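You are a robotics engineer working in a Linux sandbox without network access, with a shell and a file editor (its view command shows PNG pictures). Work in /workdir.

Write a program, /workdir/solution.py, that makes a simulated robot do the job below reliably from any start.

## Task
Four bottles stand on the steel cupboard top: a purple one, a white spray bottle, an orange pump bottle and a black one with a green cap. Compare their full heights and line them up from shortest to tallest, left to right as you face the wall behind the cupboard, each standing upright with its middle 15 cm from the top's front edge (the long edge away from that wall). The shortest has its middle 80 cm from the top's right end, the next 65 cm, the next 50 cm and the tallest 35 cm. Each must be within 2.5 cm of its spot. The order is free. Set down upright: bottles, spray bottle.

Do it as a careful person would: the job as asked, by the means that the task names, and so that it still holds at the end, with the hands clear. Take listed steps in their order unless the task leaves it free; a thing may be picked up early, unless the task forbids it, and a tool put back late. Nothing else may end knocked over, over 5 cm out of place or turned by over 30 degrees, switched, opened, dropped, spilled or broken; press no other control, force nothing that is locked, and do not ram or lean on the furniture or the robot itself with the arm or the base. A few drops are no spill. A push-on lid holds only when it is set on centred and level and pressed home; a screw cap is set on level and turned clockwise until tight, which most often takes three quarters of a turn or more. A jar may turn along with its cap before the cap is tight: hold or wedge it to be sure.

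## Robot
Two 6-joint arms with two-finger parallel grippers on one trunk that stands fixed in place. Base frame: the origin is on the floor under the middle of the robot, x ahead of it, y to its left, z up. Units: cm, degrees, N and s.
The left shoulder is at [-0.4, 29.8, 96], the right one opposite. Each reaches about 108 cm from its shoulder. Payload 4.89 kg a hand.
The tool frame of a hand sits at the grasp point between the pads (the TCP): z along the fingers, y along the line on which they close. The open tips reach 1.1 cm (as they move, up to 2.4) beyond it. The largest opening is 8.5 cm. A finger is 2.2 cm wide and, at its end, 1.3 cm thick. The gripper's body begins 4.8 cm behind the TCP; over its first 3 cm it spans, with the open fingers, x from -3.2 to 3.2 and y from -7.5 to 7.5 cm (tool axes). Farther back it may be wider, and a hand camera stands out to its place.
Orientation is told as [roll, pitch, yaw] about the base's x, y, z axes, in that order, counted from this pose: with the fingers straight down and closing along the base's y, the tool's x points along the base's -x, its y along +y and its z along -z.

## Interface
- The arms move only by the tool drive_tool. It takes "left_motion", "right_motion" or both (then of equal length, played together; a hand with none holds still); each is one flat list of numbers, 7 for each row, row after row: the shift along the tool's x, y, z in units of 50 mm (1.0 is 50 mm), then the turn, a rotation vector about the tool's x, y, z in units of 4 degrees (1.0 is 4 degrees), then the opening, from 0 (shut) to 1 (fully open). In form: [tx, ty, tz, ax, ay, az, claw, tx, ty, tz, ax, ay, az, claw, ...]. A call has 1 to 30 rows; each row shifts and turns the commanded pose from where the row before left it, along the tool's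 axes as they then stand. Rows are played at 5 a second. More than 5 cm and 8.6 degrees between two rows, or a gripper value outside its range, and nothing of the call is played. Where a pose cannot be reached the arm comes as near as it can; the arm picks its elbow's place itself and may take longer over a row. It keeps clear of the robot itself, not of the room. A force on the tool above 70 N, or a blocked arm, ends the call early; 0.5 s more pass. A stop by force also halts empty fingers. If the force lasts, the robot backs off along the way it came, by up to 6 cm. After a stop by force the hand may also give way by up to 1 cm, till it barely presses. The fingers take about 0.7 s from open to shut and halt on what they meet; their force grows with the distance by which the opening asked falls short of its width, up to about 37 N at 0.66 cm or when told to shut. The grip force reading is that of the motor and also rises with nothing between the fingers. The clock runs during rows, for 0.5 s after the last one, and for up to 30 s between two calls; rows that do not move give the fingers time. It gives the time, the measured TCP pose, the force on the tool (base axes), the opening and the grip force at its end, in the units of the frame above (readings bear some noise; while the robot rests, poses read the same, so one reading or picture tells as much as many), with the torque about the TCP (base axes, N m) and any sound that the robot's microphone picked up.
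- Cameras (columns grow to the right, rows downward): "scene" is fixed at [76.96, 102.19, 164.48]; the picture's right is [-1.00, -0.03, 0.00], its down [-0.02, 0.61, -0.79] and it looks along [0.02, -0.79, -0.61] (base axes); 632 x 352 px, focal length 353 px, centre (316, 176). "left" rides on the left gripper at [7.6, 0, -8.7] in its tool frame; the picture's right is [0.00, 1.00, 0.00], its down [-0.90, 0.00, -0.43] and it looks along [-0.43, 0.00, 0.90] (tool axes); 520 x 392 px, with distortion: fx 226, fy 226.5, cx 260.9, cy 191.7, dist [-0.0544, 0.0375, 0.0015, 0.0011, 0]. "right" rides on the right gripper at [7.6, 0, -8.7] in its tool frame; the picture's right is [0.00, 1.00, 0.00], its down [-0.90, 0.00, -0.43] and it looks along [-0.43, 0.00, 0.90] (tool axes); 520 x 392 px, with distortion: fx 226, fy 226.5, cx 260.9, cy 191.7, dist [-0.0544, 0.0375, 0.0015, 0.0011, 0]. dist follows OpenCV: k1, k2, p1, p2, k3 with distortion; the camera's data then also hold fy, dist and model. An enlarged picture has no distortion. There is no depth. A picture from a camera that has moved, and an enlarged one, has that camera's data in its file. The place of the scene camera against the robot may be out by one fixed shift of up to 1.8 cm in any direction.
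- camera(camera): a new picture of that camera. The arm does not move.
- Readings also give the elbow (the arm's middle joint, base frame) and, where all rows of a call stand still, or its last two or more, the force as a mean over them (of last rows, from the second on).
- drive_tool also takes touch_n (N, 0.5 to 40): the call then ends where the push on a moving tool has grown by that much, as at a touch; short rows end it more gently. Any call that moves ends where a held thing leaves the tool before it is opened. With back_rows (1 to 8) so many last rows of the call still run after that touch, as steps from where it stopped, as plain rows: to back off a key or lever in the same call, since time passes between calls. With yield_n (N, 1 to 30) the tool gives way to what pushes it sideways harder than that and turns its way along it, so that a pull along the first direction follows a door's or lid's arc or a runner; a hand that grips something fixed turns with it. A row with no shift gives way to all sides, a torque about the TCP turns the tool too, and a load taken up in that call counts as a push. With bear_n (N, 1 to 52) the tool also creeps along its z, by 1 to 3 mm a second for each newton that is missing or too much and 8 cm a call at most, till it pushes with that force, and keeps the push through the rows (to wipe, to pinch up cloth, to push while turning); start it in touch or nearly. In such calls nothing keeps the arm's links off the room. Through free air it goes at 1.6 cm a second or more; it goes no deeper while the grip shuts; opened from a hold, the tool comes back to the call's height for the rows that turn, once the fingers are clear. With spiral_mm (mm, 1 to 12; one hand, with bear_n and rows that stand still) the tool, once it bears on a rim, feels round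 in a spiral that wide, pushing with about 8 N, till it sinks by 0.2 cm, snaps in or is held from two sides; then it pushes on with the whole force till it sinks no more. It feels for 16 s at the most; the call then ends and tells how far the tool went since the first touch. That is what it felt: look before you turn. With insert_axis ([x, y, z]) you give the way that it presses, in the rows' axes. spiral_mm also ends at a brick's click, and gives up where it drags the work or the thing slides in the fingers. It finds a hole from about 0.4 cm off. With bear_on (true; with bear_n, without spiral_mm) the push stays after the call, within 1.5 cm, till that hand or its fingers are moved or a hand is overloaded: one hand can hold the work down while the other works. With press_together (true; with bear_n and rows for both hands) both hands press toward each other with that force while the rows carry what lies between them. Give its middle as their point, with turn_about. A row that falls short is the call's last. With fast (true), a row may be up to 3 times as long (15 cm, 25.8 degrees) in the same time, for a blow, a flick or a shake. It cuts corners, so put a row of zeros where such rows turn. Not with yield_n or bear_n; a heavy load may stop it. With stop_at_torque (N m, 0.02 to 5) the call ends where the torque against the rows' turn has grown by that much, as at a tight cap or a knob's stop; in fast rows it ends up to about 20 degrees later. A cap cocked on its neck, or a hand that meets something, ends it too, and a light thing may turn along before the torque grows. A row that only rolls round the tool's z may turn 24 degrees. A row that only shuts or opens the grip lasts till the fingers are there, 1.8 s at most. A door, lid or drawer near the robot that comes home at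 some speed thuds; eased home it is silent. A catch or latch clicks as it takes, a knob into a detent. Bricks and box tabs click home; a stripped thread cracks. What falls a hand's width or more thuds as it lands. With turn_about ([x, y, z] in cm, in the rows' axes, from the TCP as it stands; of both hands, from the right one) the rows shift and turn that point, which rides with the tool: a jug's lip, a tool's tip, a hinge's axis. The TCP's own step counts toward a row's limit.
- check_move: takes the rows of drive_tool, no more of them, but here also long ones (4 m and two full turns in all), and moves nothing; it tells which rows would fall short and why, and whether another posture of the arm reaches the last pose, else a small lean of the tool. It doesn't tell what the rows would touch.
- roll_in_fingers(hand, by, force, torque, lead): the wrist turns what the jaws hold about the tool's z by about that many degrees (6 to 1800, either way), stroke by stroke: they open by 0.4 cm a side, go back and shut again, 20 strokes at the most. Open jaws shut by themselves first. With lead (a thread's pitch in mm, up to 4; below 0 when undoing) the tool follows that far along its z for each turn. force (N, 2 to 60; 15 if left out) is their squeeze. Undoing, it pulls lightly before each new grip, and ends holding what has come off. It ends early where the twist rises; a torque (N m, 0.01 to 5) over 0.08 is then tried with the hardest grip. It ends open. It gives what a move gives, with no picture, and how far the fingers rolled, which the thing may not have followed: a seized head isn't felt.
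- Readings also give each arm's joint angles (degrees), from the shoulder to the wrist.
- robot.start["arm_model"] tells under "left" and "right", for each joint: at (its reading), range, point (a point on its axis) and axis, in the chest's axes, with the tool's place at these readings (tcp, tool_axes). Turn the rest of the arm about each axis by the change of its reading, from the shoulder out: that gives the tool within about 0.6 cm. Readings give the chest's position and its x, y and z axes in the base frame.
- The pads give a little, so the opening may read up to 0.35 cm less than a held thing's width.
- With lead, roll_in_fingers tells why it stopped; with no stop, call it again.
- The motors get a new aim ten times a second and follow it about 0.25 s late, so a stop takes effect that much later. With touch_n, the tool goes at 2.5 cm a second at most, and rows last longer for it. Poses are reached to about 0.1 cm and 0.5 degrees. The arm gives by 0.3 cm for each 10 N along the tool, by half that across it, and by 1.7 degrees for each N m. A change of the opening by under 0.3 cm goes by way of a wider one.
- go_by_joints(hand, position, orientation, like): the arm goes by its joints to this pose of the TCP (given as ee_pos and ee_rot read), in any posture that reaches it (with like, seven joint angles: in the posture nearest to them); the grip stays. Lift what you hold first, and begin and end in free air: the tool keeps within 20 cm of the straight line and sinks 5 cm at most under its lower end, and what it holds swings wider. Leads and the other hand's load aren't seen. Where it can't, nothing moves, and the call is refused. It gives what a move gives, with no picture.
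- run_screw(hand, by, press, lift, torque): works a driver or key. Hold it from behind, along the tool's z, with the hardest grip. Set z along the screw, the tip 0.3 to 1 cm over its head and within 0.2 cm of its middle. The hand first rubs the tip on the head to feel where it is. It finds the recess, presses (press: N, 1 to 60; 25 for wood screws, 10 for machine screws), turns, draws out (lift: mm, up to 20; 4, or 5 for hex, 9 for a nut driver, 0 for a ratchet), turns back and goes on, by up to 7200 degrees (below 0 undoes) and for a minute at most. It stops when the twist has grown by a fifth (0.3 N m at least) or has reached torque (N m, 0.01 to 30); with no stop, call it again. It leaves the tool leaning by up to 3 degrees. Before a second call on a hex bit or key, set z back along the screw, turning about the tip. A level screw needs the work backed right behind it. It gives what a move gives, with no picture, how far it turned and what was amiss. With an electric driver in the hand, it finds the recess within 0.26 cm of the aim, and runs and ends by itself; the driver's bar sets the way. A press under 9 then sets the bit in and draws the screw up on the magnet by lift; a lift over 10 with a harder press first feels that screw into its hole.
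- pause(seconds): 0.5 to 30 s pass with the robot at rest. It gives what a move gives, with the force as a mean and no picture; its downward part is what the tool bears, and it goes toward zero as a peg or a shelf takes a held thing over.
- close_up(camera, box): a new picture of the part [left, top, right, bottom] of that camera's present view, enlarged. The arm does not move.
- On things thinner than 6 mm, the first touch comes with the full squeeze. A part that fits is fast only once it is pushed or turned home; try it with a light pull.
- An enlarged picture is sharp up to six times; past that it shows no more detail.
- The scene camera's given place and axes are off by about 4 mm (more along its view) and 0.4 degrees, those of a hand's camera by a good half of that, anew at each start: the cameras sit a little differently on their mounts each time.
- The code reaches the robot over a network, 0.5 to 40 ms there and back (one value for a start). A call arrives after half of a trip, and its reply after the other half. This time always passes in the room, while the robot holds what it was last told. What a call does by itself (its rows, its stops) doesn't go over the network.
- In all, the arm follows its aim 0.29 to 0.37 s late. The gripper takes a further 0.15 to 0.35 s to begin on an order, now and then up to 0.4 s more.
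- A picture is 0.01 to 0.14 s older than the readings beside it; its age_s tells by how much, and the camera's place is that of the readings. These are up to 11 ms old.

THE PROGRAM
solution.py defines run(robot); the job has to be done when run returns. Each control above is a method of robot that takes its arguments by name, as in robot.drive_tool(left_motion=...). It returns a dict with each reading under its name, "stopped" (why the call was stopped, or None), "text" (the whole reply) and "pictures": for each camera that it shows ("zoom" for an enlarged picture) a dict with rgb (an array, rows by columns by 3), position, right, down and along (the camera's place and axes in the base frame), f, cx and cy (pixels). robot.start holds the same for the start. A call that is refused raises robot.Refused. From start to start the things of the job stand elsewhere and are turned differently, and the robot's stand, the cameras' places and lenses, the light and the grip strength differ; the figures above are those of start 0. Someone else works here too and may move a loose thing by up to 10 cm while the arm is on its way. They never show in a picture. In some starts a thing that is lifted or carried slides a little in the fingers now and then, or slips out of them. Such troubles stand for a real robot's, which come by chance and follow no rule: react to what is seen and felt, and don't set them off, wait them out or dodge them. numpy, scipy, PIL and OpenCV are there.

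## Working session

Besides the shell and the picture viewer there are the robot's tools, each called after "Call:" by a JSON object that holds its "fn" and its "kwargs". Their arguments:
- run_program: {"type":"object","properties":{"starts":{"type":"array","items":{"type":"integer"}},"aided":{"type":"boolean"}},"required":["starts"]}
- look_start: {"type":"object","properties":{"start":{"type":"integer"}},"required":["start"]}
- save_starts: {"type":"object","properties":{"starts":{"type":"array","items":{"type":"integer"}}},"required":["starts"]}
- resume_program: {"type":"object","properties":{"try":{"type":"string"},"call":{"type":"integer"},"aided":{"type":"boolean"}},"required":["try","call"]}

Start 0 reads:
time: 0.0
left_ee_pos: [37.41, 10.25, 124.87]
left_ee_rot: [0.0, 0.0, 0.0]
left_wrist_force: [-0.7, -0.1, 0.1]
left_torque: [0.01, 0.0, -0.01]
left_finger_gap: 8.53
left_grasp_force: 0.0
left_joint angles: [27.8, -6.8, 0.0, 80.7, 73.9, 90.0, 27.8]
left_elbow: [1.36, 43.64, 138.06]
right_ee_pos: [52.58, -19.48, 117.54]
right_ee_rot: [0.0, 0.0, 0.0]
right_wrist_force: [0.0, 0.5, -0.3]
right_torque: [0.0, 0.03, 0.0]
right_finger_gap: 8.51
right_grasp_force: 0.1
right_joint angles: [10.8, 1.2, 0.0, 84.1, 85.3, 90.0, 10.8]
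right_elbow: [6.61, -41.32, 138.64]
chest position: [0.0, -0.0, 96.02]
chest axes: [[1.0, 0.0, 0.0], [0.0, 1.0, 0.0], [0.0, 0.0, 1.0]]
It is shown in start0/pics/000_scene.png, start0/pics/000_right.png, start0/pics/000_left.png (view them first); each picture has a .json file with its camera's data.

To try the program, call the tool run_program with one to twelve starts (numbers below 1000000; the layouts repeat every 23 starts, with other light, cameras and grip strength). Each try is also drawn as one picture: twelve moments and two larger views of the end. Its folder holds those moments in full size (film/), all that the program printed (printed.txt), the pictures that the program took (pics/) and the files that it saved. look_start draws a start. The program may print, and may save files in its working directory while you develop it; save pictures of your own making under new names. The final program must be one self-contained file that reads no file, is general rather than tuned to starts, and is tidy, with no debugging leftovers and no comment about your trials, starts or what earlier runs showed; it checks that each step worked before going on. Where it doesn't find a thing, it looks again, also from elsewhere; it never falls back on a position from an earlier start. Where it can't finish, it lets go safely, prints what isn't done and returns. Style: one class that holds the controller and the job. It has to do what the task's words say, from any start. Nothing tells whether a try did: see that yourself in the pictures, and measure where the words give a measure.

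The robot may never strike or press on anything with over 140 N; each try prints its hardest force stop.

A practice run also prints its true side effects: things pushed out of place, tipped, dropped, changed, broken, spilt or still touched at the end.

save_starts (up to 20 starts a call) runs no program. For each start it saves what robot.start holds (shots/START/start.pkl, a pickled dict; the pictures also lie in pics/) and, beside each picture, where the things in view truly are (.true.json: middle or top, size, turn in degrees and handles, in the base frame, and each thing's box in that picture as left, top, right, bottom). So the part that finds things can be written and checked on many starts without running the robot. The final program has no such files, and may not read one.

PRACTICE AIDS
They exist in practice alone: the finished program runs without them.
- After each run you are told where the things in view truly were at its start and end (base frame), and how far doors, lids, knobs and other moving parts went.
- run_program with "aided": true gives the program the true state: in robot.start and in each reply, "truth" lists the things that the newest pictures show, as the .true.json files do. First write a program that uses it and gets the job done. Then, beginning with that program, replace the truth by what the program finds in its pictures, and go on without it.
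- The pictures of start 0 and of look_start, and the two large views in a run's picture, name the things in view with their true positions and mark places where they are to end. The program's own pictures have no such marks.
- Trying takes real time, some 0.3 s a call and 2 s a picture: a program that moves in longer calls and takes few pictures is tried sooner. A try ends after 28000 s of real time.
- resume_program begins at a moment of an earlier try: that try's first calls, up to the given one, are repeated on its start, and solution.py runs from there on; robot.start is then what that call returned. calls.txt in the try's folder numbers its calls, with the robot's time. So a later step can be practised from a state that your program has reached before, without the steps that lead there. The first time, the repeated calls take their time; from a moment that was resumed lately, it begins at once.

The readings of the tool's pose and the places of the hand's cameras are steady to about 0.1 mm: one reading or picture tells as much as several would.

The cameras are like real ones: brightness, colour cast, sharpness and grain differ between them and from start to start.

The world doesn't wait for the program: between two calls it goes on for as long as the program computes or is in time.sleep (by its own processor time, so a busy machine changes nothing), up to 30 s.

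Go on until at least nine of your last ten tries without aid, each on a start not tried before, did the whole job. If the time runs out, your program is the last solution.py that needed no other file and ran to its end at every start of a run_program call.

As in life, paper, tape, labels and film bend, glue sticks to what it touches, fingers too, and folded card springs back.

```bash
cd /workdir; ls -laR . | head -50; cat start0/pics/*.json; nproc; python3 -c "import cv2, scipy, numpy; print(cv2.__version__, scipy.__version__, numpy.__version__)"
```

```text
.:
total 16
drwxr-xr-x  4 agent agent 4096 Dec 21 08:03 .
drwxr-xr-x 22 root  root  4096 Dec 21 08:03 ..
drwxr-xr-x  2 agent agent 4096 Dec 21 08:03 pics
drwxr-xr-x  3 agent agent 4096 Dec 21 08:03 start0

./pics:
total 8
drwxr-xr-x 2 agent agent 4096 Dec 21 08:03 .
drwxr-xr-x 4 agent agent 4096 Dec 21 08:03 ..

./start0:
total 12
drwxr-xr-x 3 agent agent 4096 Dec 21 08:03 .
drwxr-xr-x 4 agent agent 4096 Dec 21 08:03 ..
drwxr-xr-x 2 agent agent 4096 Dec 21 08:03 pics

./start0/pics:
total 748
drwxr-xr-x 2 agent agent   4096 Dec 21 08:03 .
drwxr-xr-x 3 agent agent   4096 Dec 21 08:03 ..
-rw-r--r-- 1 agent agent    271 Jan  1  1970 000_left.json
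-rw-r--r-- 1 agent agent 232956 Jan  1  1970 000_left.png
-rw-r--r-- 1 agent agent    274 Jan  1  1970 000_right.json
-rw-r--r-- 1 agent agent 225149 Jan  1  1970 000_right.png
-rw-r--r-- 1 agent agent    196 Jan  1  1970 000_scene.json
-rw-r--r-- 1 agent agent 284268 Jan  1  1970 000_scene.png
{"position": [29.84, 10.34, 133.52], "right": [-0.0003, 1.0, -0.0012], "down": [0.902, 0.0007, 0.4318], "along": [0.4318, -0.0009, -0.902], "f": 226.0, "cx": 260.9, "cy": 191.7, "fy": 226.5, "dist": [-0.0544, 0.0375, 0.0015, 0.0011, 0], "model": "radial", "age_s": 0.109}{"position": [44.96, -19.49, 126.25], "right": [-0.0007, 1.0, -0.0011], "down": [0.9021, 0.0011, 0.4317], "along": [0.4317, -0.0007, -0.9021], "f": 226.0, "cx": 260.9, "cy": 191.7, "fy": 226.5, "dist": [-0.0544, 0.0375, 0.0015, 0.0011, 0], "model": "radial", "age_s": 0.121}{"position": [76.96, 102.19, 164.48], "right": [-0.9996, -0.0286, 0.0], "down": [-0.0175, 0.6137, -0.7893], "along": [0.0225, -0.789, -0.614], "f": 353.2, "cx": 316.0, "cy": 176.0, "age_s": 0.118}2
4.12.0 1.16.1 2.3.5
```

View /workdir/start0/pics/000_scene.png

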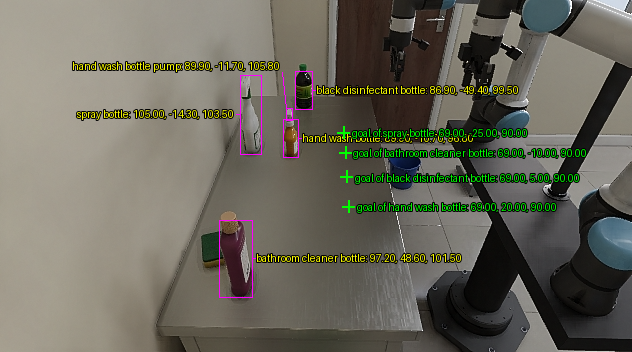

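View /workdir/start0/pics/000_right.png

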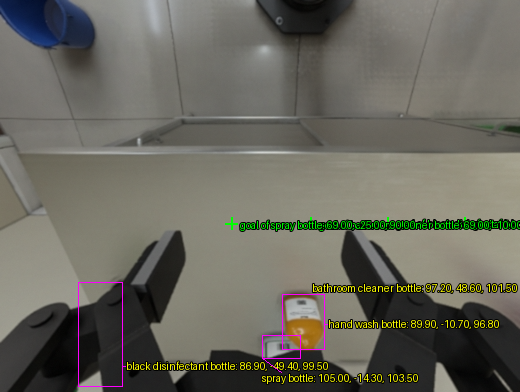

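View /workdir/start0/pics/000_left.png

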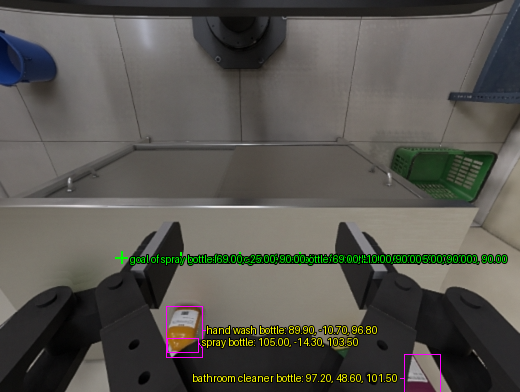

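Call:
{"fn": "save_starts", "kwargs": {"starts": [0,1,2,3,4,5,6,7,8,9,10,11]}}

```text
shots/0: start.pkl, pics/000_scene.true.json, pics/000_right.true.json, pics/000_left.true.json
shots/1: start.pkl, pics/000_scene.true.json, pics/000_right.true.json, pics/000_left.true.json
shots/2: start.pkl, pics/000_scene.true.json, pics/000_right.true.json, pics/000_left.true.json
shots/3: start.pkl, pics/000_scene.true.json, pics/000_right.true.json, pics/000_left.true.json
shots/4: start.pkl, pics/000_scene.true.json, pics/000_right.true.json, pics/000_left.true.json
shots/5: start.pkl, pics/000_scene.true.json, pics/000_right.true.json, pics/000_left.true.json
shots/6: start.pkl, pics/000_scene.true.json, pics/000_right.true.json, pics/000_left.true.json
shots/7: start.pkl, pics/000_scene.true.json, pics/000_right.true.json, pics/000_left.true.json
shots/8: start.pkl, pics/000_scene.true.json, pics/000_right.true.json, pics/000_left.true.json
shots/9: start.pkl, pics/000_scene.true.json, pics/000_right.true.json, pics/000_left.true.json
shots/10: start.pkl, pics/000_scene.true.json, pics/000_right.true.json, pics/000_left.true.json
shots/11: start.pkl, pics/000_scene.true.json, pics/000_right.true.json, pics/000_left.true.json
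```

```bash
cd /workdir; cat shots/0/pics/000_scene.true.json; echo; python3 -c "
import pickle, pprint
d=pickle.load(open('shots/0/start.pkl','rb'))
for k,v in d.items():
    if k=='pictures':
        for c,p in v.items(): print(c,{a:(b if a!='rgb' else b.shape) for a,b in p.items()})
    else: print(k, ':', end=' '); pprint.pprint(v, width=200)
"
```

```text
{"time_s": 0.0, "things": [{"name": "hand wash bottle", "centre": [89.9, -10.7, 96.8], "size": [7.8, 5.0, 13.7], "yaw": 90.0, "tilt": 0, "foot_top_z": [90.0, 103.7], "box": [283, 119, 298, 157]}, {"name": "steel cupboard top", "top": [84.2, 0.0, 90.0], "size": [119.0, 57.6], "yaw": -90.0}, {"name": "black disinfectant bottle", "centre": [86.9, -49.4, 99.5], "size": [7.4, 7.4, 19.1], "yaw": 140.0, "tilt": 0, "foot_top_z": [90.0, 109.1], "box": [295, 71, 312, 109]}, {"name": "bathroom cleaner bottle", "centre": [97.2, 48.6, 101.5], "size": [7.8, 4.5, 23.0], "yaw": 90.0, "tilt": 0, "foot_top_z": [90.0, 113.0], "box": [219, 220, 252, 297]}, {"name": "spray bottle", "centre": [105.0, -14.3, 103.5], "size": [11.1, 5.8, 27.0], "yaw": 90.0, "tilt": 0, "foot_top_z": [90.0, 117.0], "box": [240, 75, 261, 154]}, {"name": "hand wash bottle pump", "centre": [89.9, -11.7, 105.8], "handles": [[89.9, -10.7, 106.5]], "moves": "slides", "axis": [0.0, 0.0, -1.0], "now": -0.0, "shut_open": [0.0, 1.3], "box": [286, 108, 292, 120]}]}
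stopped : None
text : ('time: 0.0\n'
 'left_ee_pos: [37.41, 10.25, 124.87]\n'
 'left_ee_rot: [0.0, 0.0, 0.0]\n'
 'left_wrist_force: [-0.7, -0.1, 0.1]\n'
 'left_torque: [0.01, 0.0, -0.01]\n'
 'left_finger_gap: 8.53\n'
 'left_grasp_force: 0.0\n'
 'left_joint angles: [27.8, -6.8, 0.0, 80.7, 73.9, 90.0, 27.8]\n'
 'left_elbow: [1.36, 43.64, 138.06]\n'
 'right_ee_pos: [52.58, -19.48, 117.54]\n'
 'right_ee_rot: [0.0, 0.0, 0.0]\n'
 'right_wrist_force: [0.0, 0.5, -0.3]\n'
 'right_torque: [0.0, 0.03, 0.0]\n'
 'right_finger_gap: 8.51\n'
 'right_grasp_force: 0.1\n'
 'right_joint angles: [10.8, 1.2, 0.0, 84.1, 85.3, 90.0, 10.8]\n'
 'right_elbow: [6.61, -41.32, 138.64]\n'
 'chest position: [0.0, -0.0, 96.02]\n'
 'chest axes: [[1.0, 0.0, 0.0], [0.0, 1.0, 0.0], [0.0, 0.0, 1.0]]')
time : 0.0
left_ee_pos : [37.41, 10.25, 124.87]
left_ee_rot : [0.0, 0.0, 0.0]
left_wrist_force : [-0.7, -0.1, 0.1]
left_torque : [0.01, 0.0, -0.01]
left_finger_gap : 8.53
left_grasp_force : 0.0
left_joint angles : [27.8, -6.8, 0.0, 80.7, 73.9, 90.0, 27.8]
left_elbow : [1.36, 43.64, 138.06]
right_ee_pos : [52.58, -19.48, 117.54]
right_ee_rot : [0.0, 0.0, 0.0]
right_wrist_force : [0.0, 0.5, -0.3]
right_torque : [0.0, 0.03, 0.0]
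right_finger_gap : 8.51
right_grasp_force : 0.1
right_joint angles : [10.8, 1.2, 0.0, 84.1, 85.3, 90.0, 10.8]
right_elbow : [6.61, -41.32, 138.64]
chest position : [0.0, -0.0, 96.02]
chest axes : [[1.0, 0.0, 0.0], [0.0, 1.0, 0.0], [0.0, 0.0, 1.0]]
scene {'position': array([ 76.96, 102.19, 164.48]), 'right': array([-0.9996, -0.0286,  0.    ]), 'down': array([-0.0175,  0.6137, -0.7893]), 'along': array([ 0.0225, -0.789 , -0.614 ]), 'f': 353.2, 'cx': 316.0, 'cy': 176.0, 'age_s': 0.118, 'rgb': (352, 632, 3)}
right {'position': array([ 44.96, -19.49, 126.25]), 'right': array([-7.0e-04,  1.0e+00, -1.1e-03]), 'down': array([0.9021, 0.0011, 0.4317]), 'along': array([ 4.317e-01, -7.000e-04, -9.021e-01]), 'f': 226.0, 'cx': 260.9, 'cy': 191.7, 'fy': 226.5, 'dist': array([-0.0544,  0.0375,  0.0015,  0.0011,  0.    ]), 'model': 'radial', 'age_s': 0.121, 'rgb': (392, 520, 3)}
left {'position': array([ 29.84,  10.34, 133.52]), 'right': array([-3.0e-04,  1.0e+00, -1.2e-03]), 'down': array([9.020e-01, 7.000e-04, 4.318e-01]), 'along': array([ 4.318e-01, -9.000e-04, -9.020e-01]), 'f': 226.0, 'cx': 260.9, 'cy': 191.7, 'fy': 226.5, 'dist': array([-0.0544,  0.0375,  0.0015,  0.0011,  0.    ]), 'model': 'radial', 'age_s': 0.109, 'rgb': (392, 520, 3)}
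arm_model : {'left': {'at': [27.84, -6.82, 0.0, 80.72, 73.89, 89.99, 27.84],
          'axis': [[0.0, 0.0, -1.0], [0.467, 0.8843, 0.0], [0.0, 0.0, 0.0], [0.467, 0.8843, 0.0], [-0.467, -0.8843, 0.0], [0.8843, -0.467, -0.0002], [0.0002, 0.0, 1.0]],
          'point': [[6.0, 42.0, 0.0], [-0.44, 29.8, 0.0], [-0.44, 29.8, 0.0], [1.21, 43.74, 42.2], [34.51, 26.15, 53.07], [28.58, 14.92, 53.07], [37.42, 10.25, 43.07]],
          'range': [[-170.0, 170.0], [-95.0, 112.0], [0.0, 0.0], [2.0, 164.0], [-66.0, 273.0], [-170.0, 170.0], [-175.0, 175.0]],
          'slides': [False, False, False, False, False, False, False],
          'tcp': [37.42, 10.25, 28.87],
          'tool_axes': [[-1.0, 0.0, 0.0002], [0.0, 1.0, 0.0], [-0.0002, 0.0, -1.0]]},
 'right': {'at': [10.79, 1.2, 0.0, 84.06, 85.26, 90.0, 10.8],
           'axis': [[0.0, 0.0, 1.0], [-0.1873, 0.9823, 0.0], [0.0, 0.0, 0.0], [-0.1873, 0.9823, 0.0], [0.1873, -0.9823, 0.0], [-0.9823, -0.1873, -0.0001], [0.0001, 0.0, -1.0]],
           'point': [[6.0, -42.0, 0.0], [3.42, -28.44, 0.0], [3.42, -28.44, 0.0], [6.74, -41.15, 42.49], [45.12, -33.83, 45.74], [42.74, -21.35, 45.74], [52.56, -19.48, 35.74]],
           'range': [[-170.0, 170.0], [-95.0, 112.0], [0.0, 0.0], [2.0, 164.0], [-66.0, 273.0], [-170.0, 170.0], [-175.0, 175.0]],
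           'slides': [False, False, False, False, False, False, False],
           'tcp': [52.56, -19.48, 21.53],
           'tool_axes': [[-1.0, 0.0, -0.0001], [0.0, 1.0, 0.0], [0.0001, 0.0, -1.0]]}}
```

Call:
{"fn": "save_starts", "kwargs": {"starts": [12,13,14,15,16,17,18,19,20,21,22]}}

```text
shots/12: start.pkl, pics/000_scene.true.json, pics/000_right.true.json, pics/000_left.true.json
shots/13: start.pkl, pics/000_scene.true.json, pics/000_right.true.json, pics/000_left.true.json
shots/14: start.pkl, pics/000_scene.true.json, pics/000_right.true.json, pics/000_left.true.json
shots/15: start.pkl, pics/000_scene.true.json, pics/000_right.true.json, pics/000_left.true.json
shots/16: start.pkl, pics/000_scene.true.json, pics/000_right.true.json, pics/000_left.true.json
shots/17: start.pkl, pics/000_scene.true.json, pics/000_right.true.json, pics/000_left.true.json
shots/18: start.pkl, pics/000_scene.true.json, pics/000_right.true.json, pics/000_left.true.json
shots/19: start.pkl, pics/000_scene.true.json, pics/000_right.true.json, pics/000_left.true.json
shots/20: start.pkl, pics/000_scene.true.json, pics/000_right.true.json, pics/000_left.true.json
shots/21: start.pkl, pics/000_scene.true.json, pics/000_right.true.json, pics/000_left.true.json
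shots/22: start.pkl, pics/000_scene.true.json, pics/000_right.true.json, pics/000_left.true.json
```

```bash
cd /workdir; cat > show.py <<'E'
import pickle, json, numpy as np, cv2, sys, os
for s in range(23):
    if not os.path.exists(f'shots/{s}'): continue
    d=pickle.load(open(f'shots/{s}/start.pkl','rb'))
    t=json.load(open(f'shots/{s}/pics/000_scene.true.json'))
    print(s,'L',d['left_ee_pos'],d['left_ee_rot'],'R',d['right_ee_pos'],d['right_ee_rot'],'chest',d['chest position'],'cam',d['pictures']['scene']['position'],d['pictures']['scene']['along'],d['pictures']['scene']['f'])
    for th in sorted(t['things'],key=lambda a:a['name']):
        print('    ',th['name'],th.get('centre',th.get('top')),th.get('size'),th.get('yaw'),th.get('handles',''))
E
python3 show.py
```

```text
0 L [37.41, 10.25, 124.87] [0.0, 0.0, 0.0] R [52.58, -19.48, 117.54] [0.0, 0.0, 0.0] chest [0.0, -0.0, 96.02] cam [ 76.96 102.19 164.48] [ 0.0225 -0.789  -0.614 ] 353.2
     bathroom cleaner bottle [97.2, 48.6, 101.5] [7.8, 4.5, 23.0] 90.0 
     black disinfectant bottle [86.9, -49.4, 99.5] [7.4, 7.4, 19.1] 140.0 
     hand wash bottle [89.9, -10.7, 96.8] [7.8, 5.0, 13.7] 90.0 
     hand wash bottle pump [89.9, -11.7, 105.8] None None [[89.9, -10.7, 106.5]]
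     spray bottle [105.0, -14.3, 103.5] [11.1, 5.8, 27.0] 90.0 
     steel cupboard top [84.2, 0.0, 90.0] [119.0, 57.6] -90.0 
1 L [57.08, 28.15, 116.99] [0.0, 0.0, 0.0] R [51.33, -22.52, 121.92] [0.0, 0.0, 0.0] chest [0.02, -0.0, 95.99] cam [ 79.4  -77.76 188.4 ] [-0.0578  0.5856 -0.8086] 354.3
     bathroom cleaner bottle [109.5, 26.1, 101.5] [7.8, 4.5, 23.0] 90.0 
     black disinfectant bottle [87.0, -32.5, 99.5] [7.4, 7.4, 19.1] 51.0 
     bottle cap [87.0, -32.5, 108.4] [3.1, 3.1, 2.0] 51.0 
     hand wash bottle [94.2, -1.9, 96.8] [7.8, 5.0, 13.7] 90.0 
     spray bottle [98.5, 21.9, 103.5] [11.1, 5.8, 27.0] 90.0 
     spray bottle trigger [98.5, 18.3, 112.5] None None [[98.5, 17.6, 112.0]]
     steel cupboard top [84.2, 5.0, 90.0] [119.0, 57.6] -90.0 
2 L [53.76, 31.44, 121.16] [0.0, 0.0, 0.0] R [51.03, -23.18, 118.08] [0.0, 0.0, 0.0] chest [-0.0, 0.0, 95.99] cam [102.05 101.23 166.72] [-0.2084 -0.7115 -0.671 ] 303.8
     bathroom cleaner bottle [85.0, 36.8, 101.5] [7.8, 4.5, 23.0] 90.0 
     black disinfectant bottle [81.5, -15.6, 99.5] [7.4, 7.4, 19.1] 72.0 
     bottle cap [81.5, -15.6, 108.4] [3.1, 3.1, 2.0] 72.0 
     bottle cap [85.0, 36.8, 111.6] [3.6, 3.6, 3.4] 90.0 
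     hand wash bottle [101.6, -19.6, 96.8] [7.8, 5.0, 13.7] 90.0 
     spray bottle [89.0, 8.4, 103.5] [11.1, 5.8, 27.0] 90.0 
     steel cupboard top [84.2, 5.0, 90.0] [119.0, 57.6] -90.0 
3 L [43.84, 18.14, 123.82] [0.0, 0.0, 0.0] R [46.89, -30.72, 123.76] [0.0, 0.0, 0.0] chest [0.01, -0.01, 96.01] cam [ 55.13 -91.74 173.83] [ 0.1677  0.6637 -0.7289] 341.3
     bathroom cleaner bottle [85.8, 0.1, 101.5] [7.8, 4.5, 23.0] 90.0 
     black disinfectant bottle [71.4, -29.0, 99.5] [7.4, 7.4, 19.1] -64.0 
     bottle cap [71.4, -29.0, 108.4] [3.1, 3.1, 2.0] -64.0 
     hand wash bottle [88.3, -20.0, 96.8] [7.8, 5.0, 13.7] 90.0 
     spray bottle [103.6, -4.5, 103.5] [11.1, 5.8, 27.0] 90.0 
     steel cupboard top [84.2, 0.0, 90.0] [119.0, 57.6] -90.0 
4 L [56.83, 36.66, 120.34] [0.0, 0.0, 0.0] R [52.3, -20.13, 116.62] [0.0, 0.0, 0.0] chest [-0.0, -0.01, 95.99] cam [ 87.42 -75.56 185.24] [-0.0767  0.618  -0.7824] 362.2
     bathroom cleaner bottle [96.8, 32.4, 101.5] [7.8, 4.5, 23.0] 90.0 
     black disinfectant bottle [105.5, -10.4, 99.5] [7.4, 7.4, 19.1] -20.0 
     bottle cap [96.8, 32.4, 111.6] [3.6, 3.6, 3.4] 90.0 
     hand wash bottle [83.9, 0.2, 96.8] [7.8, 5.0, 13.7] 90.0 
     hand wash bottle pump [83.9, -0.8, 105.8] None None [[83.9, 0.2, 106.5]]
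     spray bottle [104.3, 15.2, 103.5] [11.1, 5.8, 27.0] 90.0 
     steel cupboard top [89.2, 10.0, 90.0] [119.0, 57.6] -90.0 
5 L [43.9, 17.96, 123.92] [0.0, 0.0, 0.0] R [51.19, -22.83, 118.7] [0.0, 0.0, 0.0] chest [0.02, -0.0, 95.99] cam [ 89.5   95.91 178.72] [-0.1164 -0.6554 -0.7463] 304.8
     bathroom cleaner bottle [80.2, 29.0, 101.5] [7.8, 4.5, 23.0] 90.0 
     black disinfectant bottle [95.6, -31.7, 99.5] [7.4, 7.4, 19.1] 62.0 
     bottle cap [80.2, 29.0, 111.6] [3.6, 3.6, 3.4] 90.0 
     hand wash bottle [66.8, -21.3, 96.8] [7.8, 5.0, 13.7] 90.0 
     hand wash bottle pump [66.8, -22.3, 105.8] None None [[66.8, -21.3, 106.5]]
     spray bottle [82.5, -17.4, 103.5] [11.1, 5.8, 27.0] 90.0 
     steel cupboard top [84.2, 5.0, 90.0] [119.0, 57.6] -90.0 
6 L [51.92, 21.11, 120.97] [0.0, 0.0, 0.0] R [50.94, -23.39, 121.45] [0.0, 0.0, 0.0] chest [0.01, -0.01, 96.02] cam [ 85.58  92.06 183.3 ] [-0.078  -0.6269 -0.7752] 307.1
     bathroom cleaner bottle [77.9, 25.4, 101.5] [7.8, 4.5, 23.0] 90.0 
     black disinfectant bottle [76.0, -45.3, 99.5] [7.4, 7.4, 19.1] 150.0 
     bottle cap [77.9, 25.4, 111.6] [3.6, 3.6, 3.4] 90.0 
     bottle cap [76.0, -45.3, 108.4] [3.1, 3.1, 2.0] 150.0 
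     hand wash bottle [74.9, -3.1, 96.8] [7.8, 5.0, 13.7] 90.0 
     hand wash bottle pump [74.9, -4.1, 105.8] None None [[74.9, -3.1, 106.5]]
     spray bottle [78.0, -16.4, 103.5] [11.1, 5.8, 27.0] 90.0 
     steel cupboard top [84.2, 5.0, 90.0] [119.0, 57.6] -90.0 
7 L [49.65, 26.06, 119.15] [0.0, 0.0, 0.0] R [52.84, -18.77, 119.69] [0.0, 0.0, 0.0] chest [0.01, -0.02, 96.0] cam [ 80.33 107.51 169.16] [ 0.0109 -0.7508 -0.6604] 338.0
     bathroom cleaner bottle [108.7, 51.0, 101.5] [7.8, 4.5, 23.0] 90.0 
     black disinfectant bottle [73.9, -12.0, 99.5] [7.4, 7.4, 19.1] -99.0 
     bottle cap [73.9, -12.0, 108.4] [3.1, 3.1, 2.0] -99.0 
     hand wash bottle [82.3, 2.5, 96.8] [7.8, 5.0, 13.7] 90.0 
     hand wash bottle pump [82.3, 1.5, 105.8] None None [[82.3, 2.5, 106.5]]
     spray bottle [107.9, 18.5, 103.5] [11.1, 5.8, 27.0] 90.0 
     steel cupboard top [84.2, 10.0, 90.0] [119.0, 57.6] -90.0 
8 L [60.08, 35.45, 117.47] [0.0, 0.0, 0.0] R [46.14, -10.98, 117.55] [0.0, -0.1, 0.0] chest [0.01, 0.0, 95.99] cam [ 67.85 -91.2  177.32] [-0.0079  0.6875 -0.7262] 328.7
     bathroom cleaner bottle [85.2, 55.8, 101.5] [7.8, 4.5, 23.0] 90.0 
     black disinfectant bottle [81.0, -23.6, 99.5] [7.4, 7.4, 19.1] 60.0 
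     bottle cap [85.2, 55.8, 111.6] [3.6, 3.6, 3.4] 90.0 
     bottle cap [81.0, -23.6, 108.4] [3.1, 3.1, 2.0] 60.0 
     hand wash bottle [74.8, 0.2, 96.8] [7.8, 5.0, 13.7] 90.0 
     hand wash bottle pump [74.8, -0.8, 105.8] None None [[74.8, 0.2, 106.5]]
     spray bottle [99.3, 33.8, 103.5] [11.1, 5.8, 27.0] 90.0 
     spray bottle trigger [99.3, 30.2, 112.5] None None [[99.3, 29.5, 112.0]]
     steel cupboard top [84.2, 0.0, 90.0] [119.0, 57.6] -90.0 
9 L [36.94, 11.89, 124.56] [0.0, 0.0, 0.0] R [42.9, -20.16, 125.48] [0.0, 0.0, 0.0] chest [0.0, 0.0, 96.0] cam [105.1   92.02 177.14] [-0.2466 -0.6209 -0.7441] 292.8
     bathroom cleaner bottle [70.5, 32.7, 101.5] [7.8, 4.5, 23.0] 90.0 
     black disinfectant bottle [76.9, -28.6, 99.5] [7.4, 7.4, 19.1] 60.0 
     bottle cap [76.9, -28.6, 108.4] [3.1, 3.1, 2.0] 60.0 
     bottle cap [70.5, 32.7, 111.6] [3.6, 3.6, 3.4] 90.0 
     hand wash bottle [97.3, -20.4, 96.8] [7.8, 5.0, 13.7] 90.0 
     spray bottle [84.0, 13.0, 103.5] [11.1, 5.8, 27.0] 90.0 
     steel cupboard top [89.2, 0.0, 90.0] [119.0, 57.6] -90.0 
10 L [44.31, 16.86, 122.21] [0.0, 0.0, 0.0] R [54.72, -25.58, 118.72] [0.0, 0.0, 0.0] chest [0.0, 0.01, 96.01] cam [102.05 -79.96 176.08] [-0.2363  0.6831 -0.691 ] 408.7
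     bathroom cleaner bottle [78.4, 49.1, 101.5] [7.8, 4.5, 23.0] 90.0 
     black disinfectant bottle [96.3, -42.3, 99.5] [7.4, 7.4, 19.1] -124.0 
     hand wash bottle [99.8, -25.2, 96.8] [7.8, 5.0, 13.7] 90.0 
     spray bottle [86.2, -5.2, 103.5] [11.1, 5.8, 27.0] 90.0 
     spray bottle trigger [86.2, -8.8, 112.5] None None [[86.2, -9.5, 112.0]]
     steel cupboard top [84.2, 10.0, 90.0] [119.0, 57.6] -90.0 
11 L [43.5, 18.94, 122.79] [0.0, 0.0, 0.0] R [49.32, -26.59, 122.08] [0.0, 0.0, 0.0] chest [0.01, -0.0, 96.0] cam [ 93.6  100.24 171.21] [-0.1521 -0.6991 -0.6987] 305.1
     bathroom cleaner bottle [79.4, 35.3, 101.5] [7.8, 4.5, 23.0] 90.0 
     black disinfectant bottle [79.1, -49.1, 99.5] [7.4, 7.4, 19.1] 180.0 
     bottle cap [79.1, -49.1, 108.4] [3.1, 3.1, 2.0] 180.0 
     bottle cap [79.4, 35.3, 111.6] [3.6, 3.6, 3.4] 90.0 
     hand wash bottle [104.0, -11.4, 96.8] [7.8, 5.0, 13.7] 90.0 
     spray bottle [92.8, 3.9, 103.5] [11.1, 5.8, 27.0] 90.0 
     steel cupboard top [84.2, 5.0, 90.0] [119.0, 57.6] -90.0 
12 L [49.45, 26.38, 122.42] [0.0, 0.0, 0.0] R [41.73, -22.53, 125.93] [0.0, 0.0, 0.0] chest [-0.03, -0.0, 95.99] cam [ 73.59 -78.52 193.3 ] [-0.039   0.5395 -0.8411] 351.8
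     bathroom cleaner bottle [76.6, 32.0, 101.5] [7.8, 4.5, 23.0] 90.0 
     black disinfectant bottle [73.5, -37.3, 99.5] [7.4, 7.4, 19.1] -114.0 
     bottle cap [76.6, 32.0, 111.6] [3.6, 3.6, 3.4] 90.0 
     bottle cap [73.5, -37.3, 108.4] [3.1, 3.1, 2.0] -114.0 
     hand wash bottle [90.8, -1.6, 96.8] [7.8, 5.0, 13.7] 90.0 
     spray bottle [103.1, 16.7, 103.5] [11.1, 5.8, 27.0] 90.0 
     steel cupboard top [84.2, 0.0, 90.0] [119.0, 57.6] -90.0 
13 L [35.43, 15.83, 127.41] [0.0, -0.1, 0.0] R [44.25, -17.12, 125.56] [0.0, 0.0, 0.0] chest [0.01, -0.01, 96.0] cam [101.45 -70.43 198.18] [-0.211   0.5313 -0.8205] 371.9
     bathroom cleaner bottle [100.8, 10.3, 101.5] [7.8, 4.5, 23.0] 90.0 
     black disinfectant bottle [96.3, -37.4, 99.5] [7.4, 7.4, 19.1] -168.0 
     hand wash bottle [80.8, 10.7, 96.8] [7.8, 5.0, 13.7] 90.0 
     spray bottle [103.3, 27.7, 103.5] [11.1, 5.8, 27.0] 90.0 
     steel cupboard top [84.2, 0.0, 90.0] [119.0, 57.6] -90.0 
14 L [52.88, 18.62, 116.68] [0.0, 0.0, 0.0] R [40.05, -25.38, 127.1] [0.0, 0.0, 0.0] chest [-0.0, 0.0, 96.01] cam [ 74.19 104.85 226.04] [ 0.0392 -0.5744 -0.8176] 400.6
     bathroom cleaner bottle [99.1, 14.5, 101.5] [7.8, 4.5, 23.0] 90.0 
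     black disinfectant bottle [71.8, -44.0, 99.5] [7.4, 7.4, 19.1] -91.0 
     bottle cap [71.8, -44.0, 108.4] [3.1, 3.1, 2.0] -91.0 
     hand wash bottle [90.3, -38.5, 96.8] [7.8, 5.0, 13.7] 90.0 
     spray bottle [99.2, -8.0, 103.5] [11.1, 5.8, 27.0] 90.0 
     steel cupboard top [84.2, 10.0, 90.0] [119.0, 57.6] -90.0 
15 L [49.56, 26.15, 124.33] [0.0, 0.0, 0.0] R [37.91, -60.83, 120.28] [0.0, 0.0, 0.0] chest [-0.0, -0.01, 95.99] cam [104.34  88.89 193.1 ] [-0.2147 -0.5562 -0.8028] 253.0
     bathroom cleaner bottle [105.0, 35.2, 101.5] [7.8, 4.5, 23.0] 90.0 
     black disinfectant bottle [101.5, -7.9, 99.5] [7.4, 7.4, 19.1] -83.0 
     hand wash bottle [91.1, -24.4, 96.8] [7.8, 5.0, 13.7] 90.0 
     spray bottle [83.4, -9.0, 103.5] [11.1, 5.8, 27.0] 90.0 
     steel cupboard top [89.2, 10.0, 90.0] [119.0, 57.6] -90.0 
16 L [48.17, 28.68, 120.57] [0.0, 0.0, 0.0] R [38.9, -60.44, 121.35] [0.0, 0.0, 0.0] chest [0.0, -0.0, 96.01] cam [ 29.86  48.21 204.46] [ 0.4614 -0.3463 -0.8168] 483.6
     bathroom cleaner bottle [103.0, 36.2, 101.5] [7.8, 4.5, 23.0] 90.0 
     black disinfectant bottle [98.8, -8.2, 99.5] [7.4, 7.4, 19.1] -66.0 
     hand wash bottle [81.8, -22.0, 96.8] [7.8, 5.0, 13.7] 90.0 
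     spray bottle [96.1, 30.0, 103.5] [11.1, 5.8, 27.0] 90.0 
     steel cupboard top [89.2, 0.0, 90.0] [119.0, 57.6] -90.0 
17 L [43.53, 18.81, 123.07] [0.0, 0.0, 0.0] R [42.57, -20.86, 125.33] [0.0, 0.0, 0.0] chest [-0.0, 0.0, 95.98] cam [ 77.02  71.46 199.17] [-0.0017 -0.4984 -0.8669] 323.6
     bathroom cleaner bottle [66.6, 44.1, 101.5] [7.8, 4.5, 23.0] 90.0 
     black disinfectant bottle [70.3, -34.5, 99.5] [7.4, 7.4, 19.1] -80.0 
     bottle cap [70.3, -34.5, 108.4] [3.1, 3.1, 2.0] -80.0 
     bottle cap [66.6, 44.1, 111.6] [3.6, 3.6, 3.4] 90.0 
     hand wash bottle [91.9, -3.5, 96.8] [7.8, 5.0, 13.7] 90.0 
     spray bottle [60.7, -1.9, 103.5] [11.1, 5.8, 27.0] 90.0 
     spray bottle trigger [60.7, -5.5, 112.5] None None [[60.7, -6.2, 112.0]]
     steel cupboard top [84.2, 0.0, 90.0] [119.0, 57.6] -90.0 
18 L [51.67, 21.73, 117.17] [0.0, 0.0, 0.0] R [37.42, -10.3, 123.52] [0.0, 0.0, 0.0] chest [-0.01, -0.01, 96.0] cam [  78.39 -114.49  194.92] [-0.0492  0.7429 -0.6676] 483.6
     bathroom cleaner bottle [100.0, 25.2, 101.5] [7.8, 4.5, 23.0] 90.0 
     black disinfectant bottle [69.5, -28.4, 99.5] [7.4, 7.4, 19.1] -86.0 
     bottle cap [69.5, -28.4, 108.4] [3.1, 3.1, 2.0] -86.0 
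     hand wash bottle [99.0, 4.1, 96.8] [7.8, 5.0, 13.7] 90.0 
     spray bottle [78.9, 27.2, 103.5] [11.1, 5.8, 27.0] 90.0 
     spray bottle trigger [78.9, 23.6, 112.5] None None [[78.9, 22.9, 112.0]]
     steel cupboard top [84.2, 10.0, 90.0] [119.0, 57.6] -90.0 
19 L [51.27, 22.67, 119.92] [0.0, 0.0, 0.0] R [51.18, -22.87, 119.44] [0.0, 0.0, 0.0] chest [0.01, -0.01, 95.99] cam [ 44.12  92.   172.46] [ 0.4611 -0.6535 -0.6002] 483.6
     bathroom cleaner bottle [107.9, 30.2, 101.5] [7.8, 4.5, 23.0] 90.0 
     black disinfectant bottle [88.0, -42.1, 99.5] [7.4, 7.4, 19.1] 164.0 
     bottle cap [88.0, -42.1, 108.4] [3.1, 3.1, 2.0] 164.0 
     hand wash bottle [74.2, -22.9, 96.8] [7.8, 5.0, 13.7] 90.0 
     hand wash bottle pump [74.2, -23.9, 105.8] None None [[74.2, -22.9, 106.5]]
     spray bottle [93.2, 15.0, 103.5] [11.1, 5.8, 27.0] 90.0 
     spray bottle trigger [93.2, 11.4, 112.5] None None [[93.2, 10.7, 112.0]]
     steel cupboard top [89.2, 5.0, 90.0] [119.0, 57.6] -90.0 
20 L [49.29, 26.71, 121.97] [0.0, 0.0, 0.0] R [37.19, -11.13, 126.81] [0.0, 0.0, 0.0] chest [0.0, -0.01, 96.0] cam [ 79.92 -94.   177.44] [-0.0944  0.6882 -0.7194] 373.4
     bathroom cleaner bottle [95.3, 31.3, 101.5] [7.8, 4.5, 23.0] 90.0 
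     black disinfectant bottle [92.0, -14.9, 99.5] [7.4, 7.4, 19.1] -15.0 
     hand wash bottle [75.7, -8.0, 96.8] [7.8, 5.0, 13.7] 90.0 
     hand wash bottle pump [75.7, -9.0, 105.8] None None [[75.7, -8.0, 106.5]]
     spray bottle [85.1, 18.0, 103.5] [11.1, 5.8, 27.0] 90.0 
     spray bottle trigger [85.1, 14.4, 112.5] None None [[85.1, 13.7, 112.0]]
     steel cupboard top [84.2, 0.0, 90.0] [119.0, 57.6] -90.0 
21 L [49.88, 25.58, 121.09] [0.0, 0.0, 0.0] R [44.7, -15.95, 120.98] [0.0, -0.1, 0.0] chest [0.0, -0.0, 96.01] cam [ 81.66 -91.39 227.51] [-0.057   0.5169 -0.8542] 457.9
     bathroom cleaner bottle [81.9, 35.7, 101.5] [7.8, 4.5, 23.0] 90.0 
     black disinfectant bottle [73.5, -23.5, 99.5] [7.4, 7.4, 19.1] -162.0 
     bottle cap [73.5, -23.5, 108.4] [3.1, 3.1, 2.0] -162.0 
     bottle cap [81.9, 35.7, 111.6] [3.6, 3.6, 3.4] 90.0 
     hand wash bottle [74.5, 12.0, 96.8] [7.8, 5.0, 13.7] 90.0 
     hand wash bottle pump [74.5, 11.0, 105.8] None None [[74.5, 12.0, 106.5]]
     spray bottle [101.3, 12.8, 103.5] [11.1, 5.8, 27.0] 90.0 
     steel cupboard top [84.2, 0.0, 90.0] [119.0, 57.6] -90.0 
22 L [54.49, 25.57, 119.98] [0.0, 0.0, 0.0] R [45.51, -13.35, 120.88] [0.0, -0.1, 0.0] chest [0.03, -0.0, 96.01] cam [  93.07 -112.24  202.72] [-0.1007  0.6945 -0.7124] 483.6
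     bathroom cleaner bottle [75.8, 37.5, 101.5] [7.8, 4.5, 23.0] 90.0 
     black disinfectant bottle [94.2, -24.1, 99.5] [7.4, 7.4, 19.1] -139.0 
     bottle cap [75.8, 37.5, 111.6] [3.6, 3.6, 3.4] 90.0 
     hand wash bottle [99.1, 11.3, 96.8] [7.8, 5.0, 13.7] 90.0 
     spray bottle [107.1, 15.7, 103.5] [11.1, 5.8, 27.0] 90.0 
     steel cupboard top [89.2, 5.0, 90.0] [119.0, 57.6] -90.0 
```

```bash
cd /workdir; mkdir -p v; cat > mont.py <<'E'
import pickle, json, numpy as np, cv2, sys, os
ims=[]
for s in range(23):
    d=pickle.load(open(f'shots/{s}/start.pkl','rb'))
    im=d['pictures']['scene']['rgb'][:,:,::-1].copy()
    print(s,im.shape, d['pictures']['left']['rgb'].shape, d['pictures']['left']['f'], d['pictures']['right']['f'], d['pictures']['scene'].get('dist'), d['pictures']['left'].get('dist'),d['pictures']['left']['position']-np.array(d['left_ee_pos']), d['pictures']['left']['along'])
    im=cv2.resize(im,(632,352))
    cv2.putText(im,str(s),(5,25),0,0.9,(0,0,255),2)
    ims.append(im)
ims.append(np.zeros_like(ims[0]))
for k in range(2):
    cv2.imwrite(f'v/m{k}.png',np.vstack([np.hstack(ims[k*12+r*3:k*12+r*3+3]) for r in range(4)]))
E
python3 mont.py
```

```text
0 (352, 632, 3) (392, 520, 3) 226.0 226.0 None [-0.0544  0.0375  0.0015  0.0011  0.    ] [-7.57  0.09  8.65] [ 4.318e-01 -9.000e-04 -9.020e-01]
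1 (352, 632, 3) (392, 520, 3) 226.0 226.0 None [-0.0544  0.0375  0.0015  0.0011  0.    ] [-7.5  -0.04  8.62] [ 4.318e-01 -8.000e-04 -9.019e-01]
2 (352, 632, 3) (392, 520, 3) 226.0 226.0 None [-0.0544  0.0375  0.0015  0.0011  0.    ] [-7.59  0.09  8.66] [ 4.297e-01 -8.000e-04 -9.030e-01]
3 (352, 632, 3) (392, 520, 3) 226.0 226.0 None [-0.0544  0.0375  0.0015  0.0011  0.    ] [-7.66 -0.03  8.66] [ 4.314e-01  5.000e-04 -9.022e-01]
4 (352, 632, 3) (392, 520, 3) 226.0 226.0 None [-0.0544  0.0375  0.0015  0.0011  0.    ] [-7.58  0.07  8.65] [ 0.4295  0.0013 -0.9031]
5 (352, 632, 3) (392, 520, 3) 226.0 226.0 None [-0.0544  0.0375  0.0015  0.0011  0.    ] [-7.5  -0.04  8.64] [ 4.308e-01 -9.000e-04 -9.025e-01]
6 (352, 632, 3) (392, 520, 3) 226.0 226.0 None [-0.0544  0.0375  0.0015  0.0011  0.    ] [-7.48  0.01  8.66] [ 4.299e-01  1.000e-04 -9.029e-01]
7 (352, 632, 3) (392, 520, 3) 226.0 226.0 None [-0.0544  0.0375  0.0015  0.0011  0.    ] [-7.63 -0.11  8.63] [ 4.309e-01 -9.000e-04 -9.024e-01]
8 (352, 632, 3) (392, 520, 3) 226.0 226.0 None [-0.0544  0.0375  0.0015  0.0011  0.    ] [-7.57  0.11  8.65] [ 4.308e-01  4.000e-04 -9.025e-01]
9 (352, 632, 3) (392, 520, 3) 226.0 226.0 None [-0.0544  0.0375  0.0015  0.0011  0.    ] [-7.5   0.05  8.61] [ 4.298e-01 -3.000e-04 -9.029e-01]
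10 (352, 632, 3) (392, 520, 3) 226.0 226.0 None [-0.0544  0.0375  0.0015  0.0011  0.    ] [-7.52  0.01  8.65] [ 4.287e-01 -4.000e-04 -9.034e-01]
11 (352, 632, 3) (392, 520, 3) 226.0 226.0 None [-0.0544  0.0375  0.0015  0.0011  0.    ] [-7.6   0.11  8.62] [ 4.311e-01  9.000e-04 -9.024e-01]
12 (352, 632, 3) (392, 520, 3) 226.0 226.0 None [-0.0544  0.0375  0.0015  0.0011  0.    ] [-7.58 -0.12  8.61] [ 0.4293  0.0013 -0.9031]
13 (352, 632, 3) (392, 520, 3) 226.0 226.0 None [-0.0544  0.0375  0.0015  0.0011  0.    ] [-7.64 -0.06  8.64] [ 4.307e-01 -9.000e-04 -9.025e-01]
14 (352, 632, 3) (392, 520, 3) 226.0 226.0 None [-0.0544  0.0375  0.0015  0.0011  0.    ] [-7.45 -0.05  8.65] [ 0.4288 -0.0013 -0.9034]
15 (352, 632, 3) (392, 520, 3) 226.0 226.0 None [-0.0544  0.0375  0.0015  0.0011  0.    ] [-7.56  0.1   8.63] [ 4.307e-01 -8.000e-04 -9.025e-01]
16 (352, 632, 3) (392, 520, 3) 226.0 226.0 None [-0.0544  0.0375  0.0015  0.0011  0.    ] [-7.66  0.02  8.66] [ 0.4303 -0.     -0.9027]
17 (352, 632, 3) (392, 520, 3) 226.0 226.0 None [-0.0544  0.0375  0.0015  0.0011  0.    ] [-7.45  0.01  8.63] [ 0.4292 -0.0018 -0.9032]
18 (352, 632, 3) (392, 520, 3) 226.0 226.0 None [-0.0544  0.0375  0.0015  0.0011  0.    ] [-7.52  0.08  8.65] [ 4.304e-01 -3.000e-04 -9.027e-01]
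19 (352, 632, 3) (392, 520, 3) 226.0 226.0 None [-0.0544  0.0375  0.0015  0.0011  0.    ] [-7.54 -0.09  8.65] [ 4.304e-01 -7.000e-04 -9.026e-01]
20 (352, 632, 3) (392, 520, 3) 226.0 226.0 None [-0.0544  0.0375  0.0015  0.0011  0.    ] [-7.53 -0.11  8.62] [ 4.295e-01 -5.000e-04 -9.031e-01]
21 (352, 632, 3) (392, 520, 3) 226.0 226.0 None [-0.0544  0.0375  0.0015  0.0011  0.    ] [-7.67 -0.02  8.64] [ 0.4304  0.0015 -0.9027]
22 (352, 632, 3) (392, 520, 3) 226.0 226.0 None [-0.0544  0.0375  0.0015  0.0011  0.    ] [-7.68  0.03  8.65] [ 4.310e-01  4.000e-04 -9.024e-01]
```

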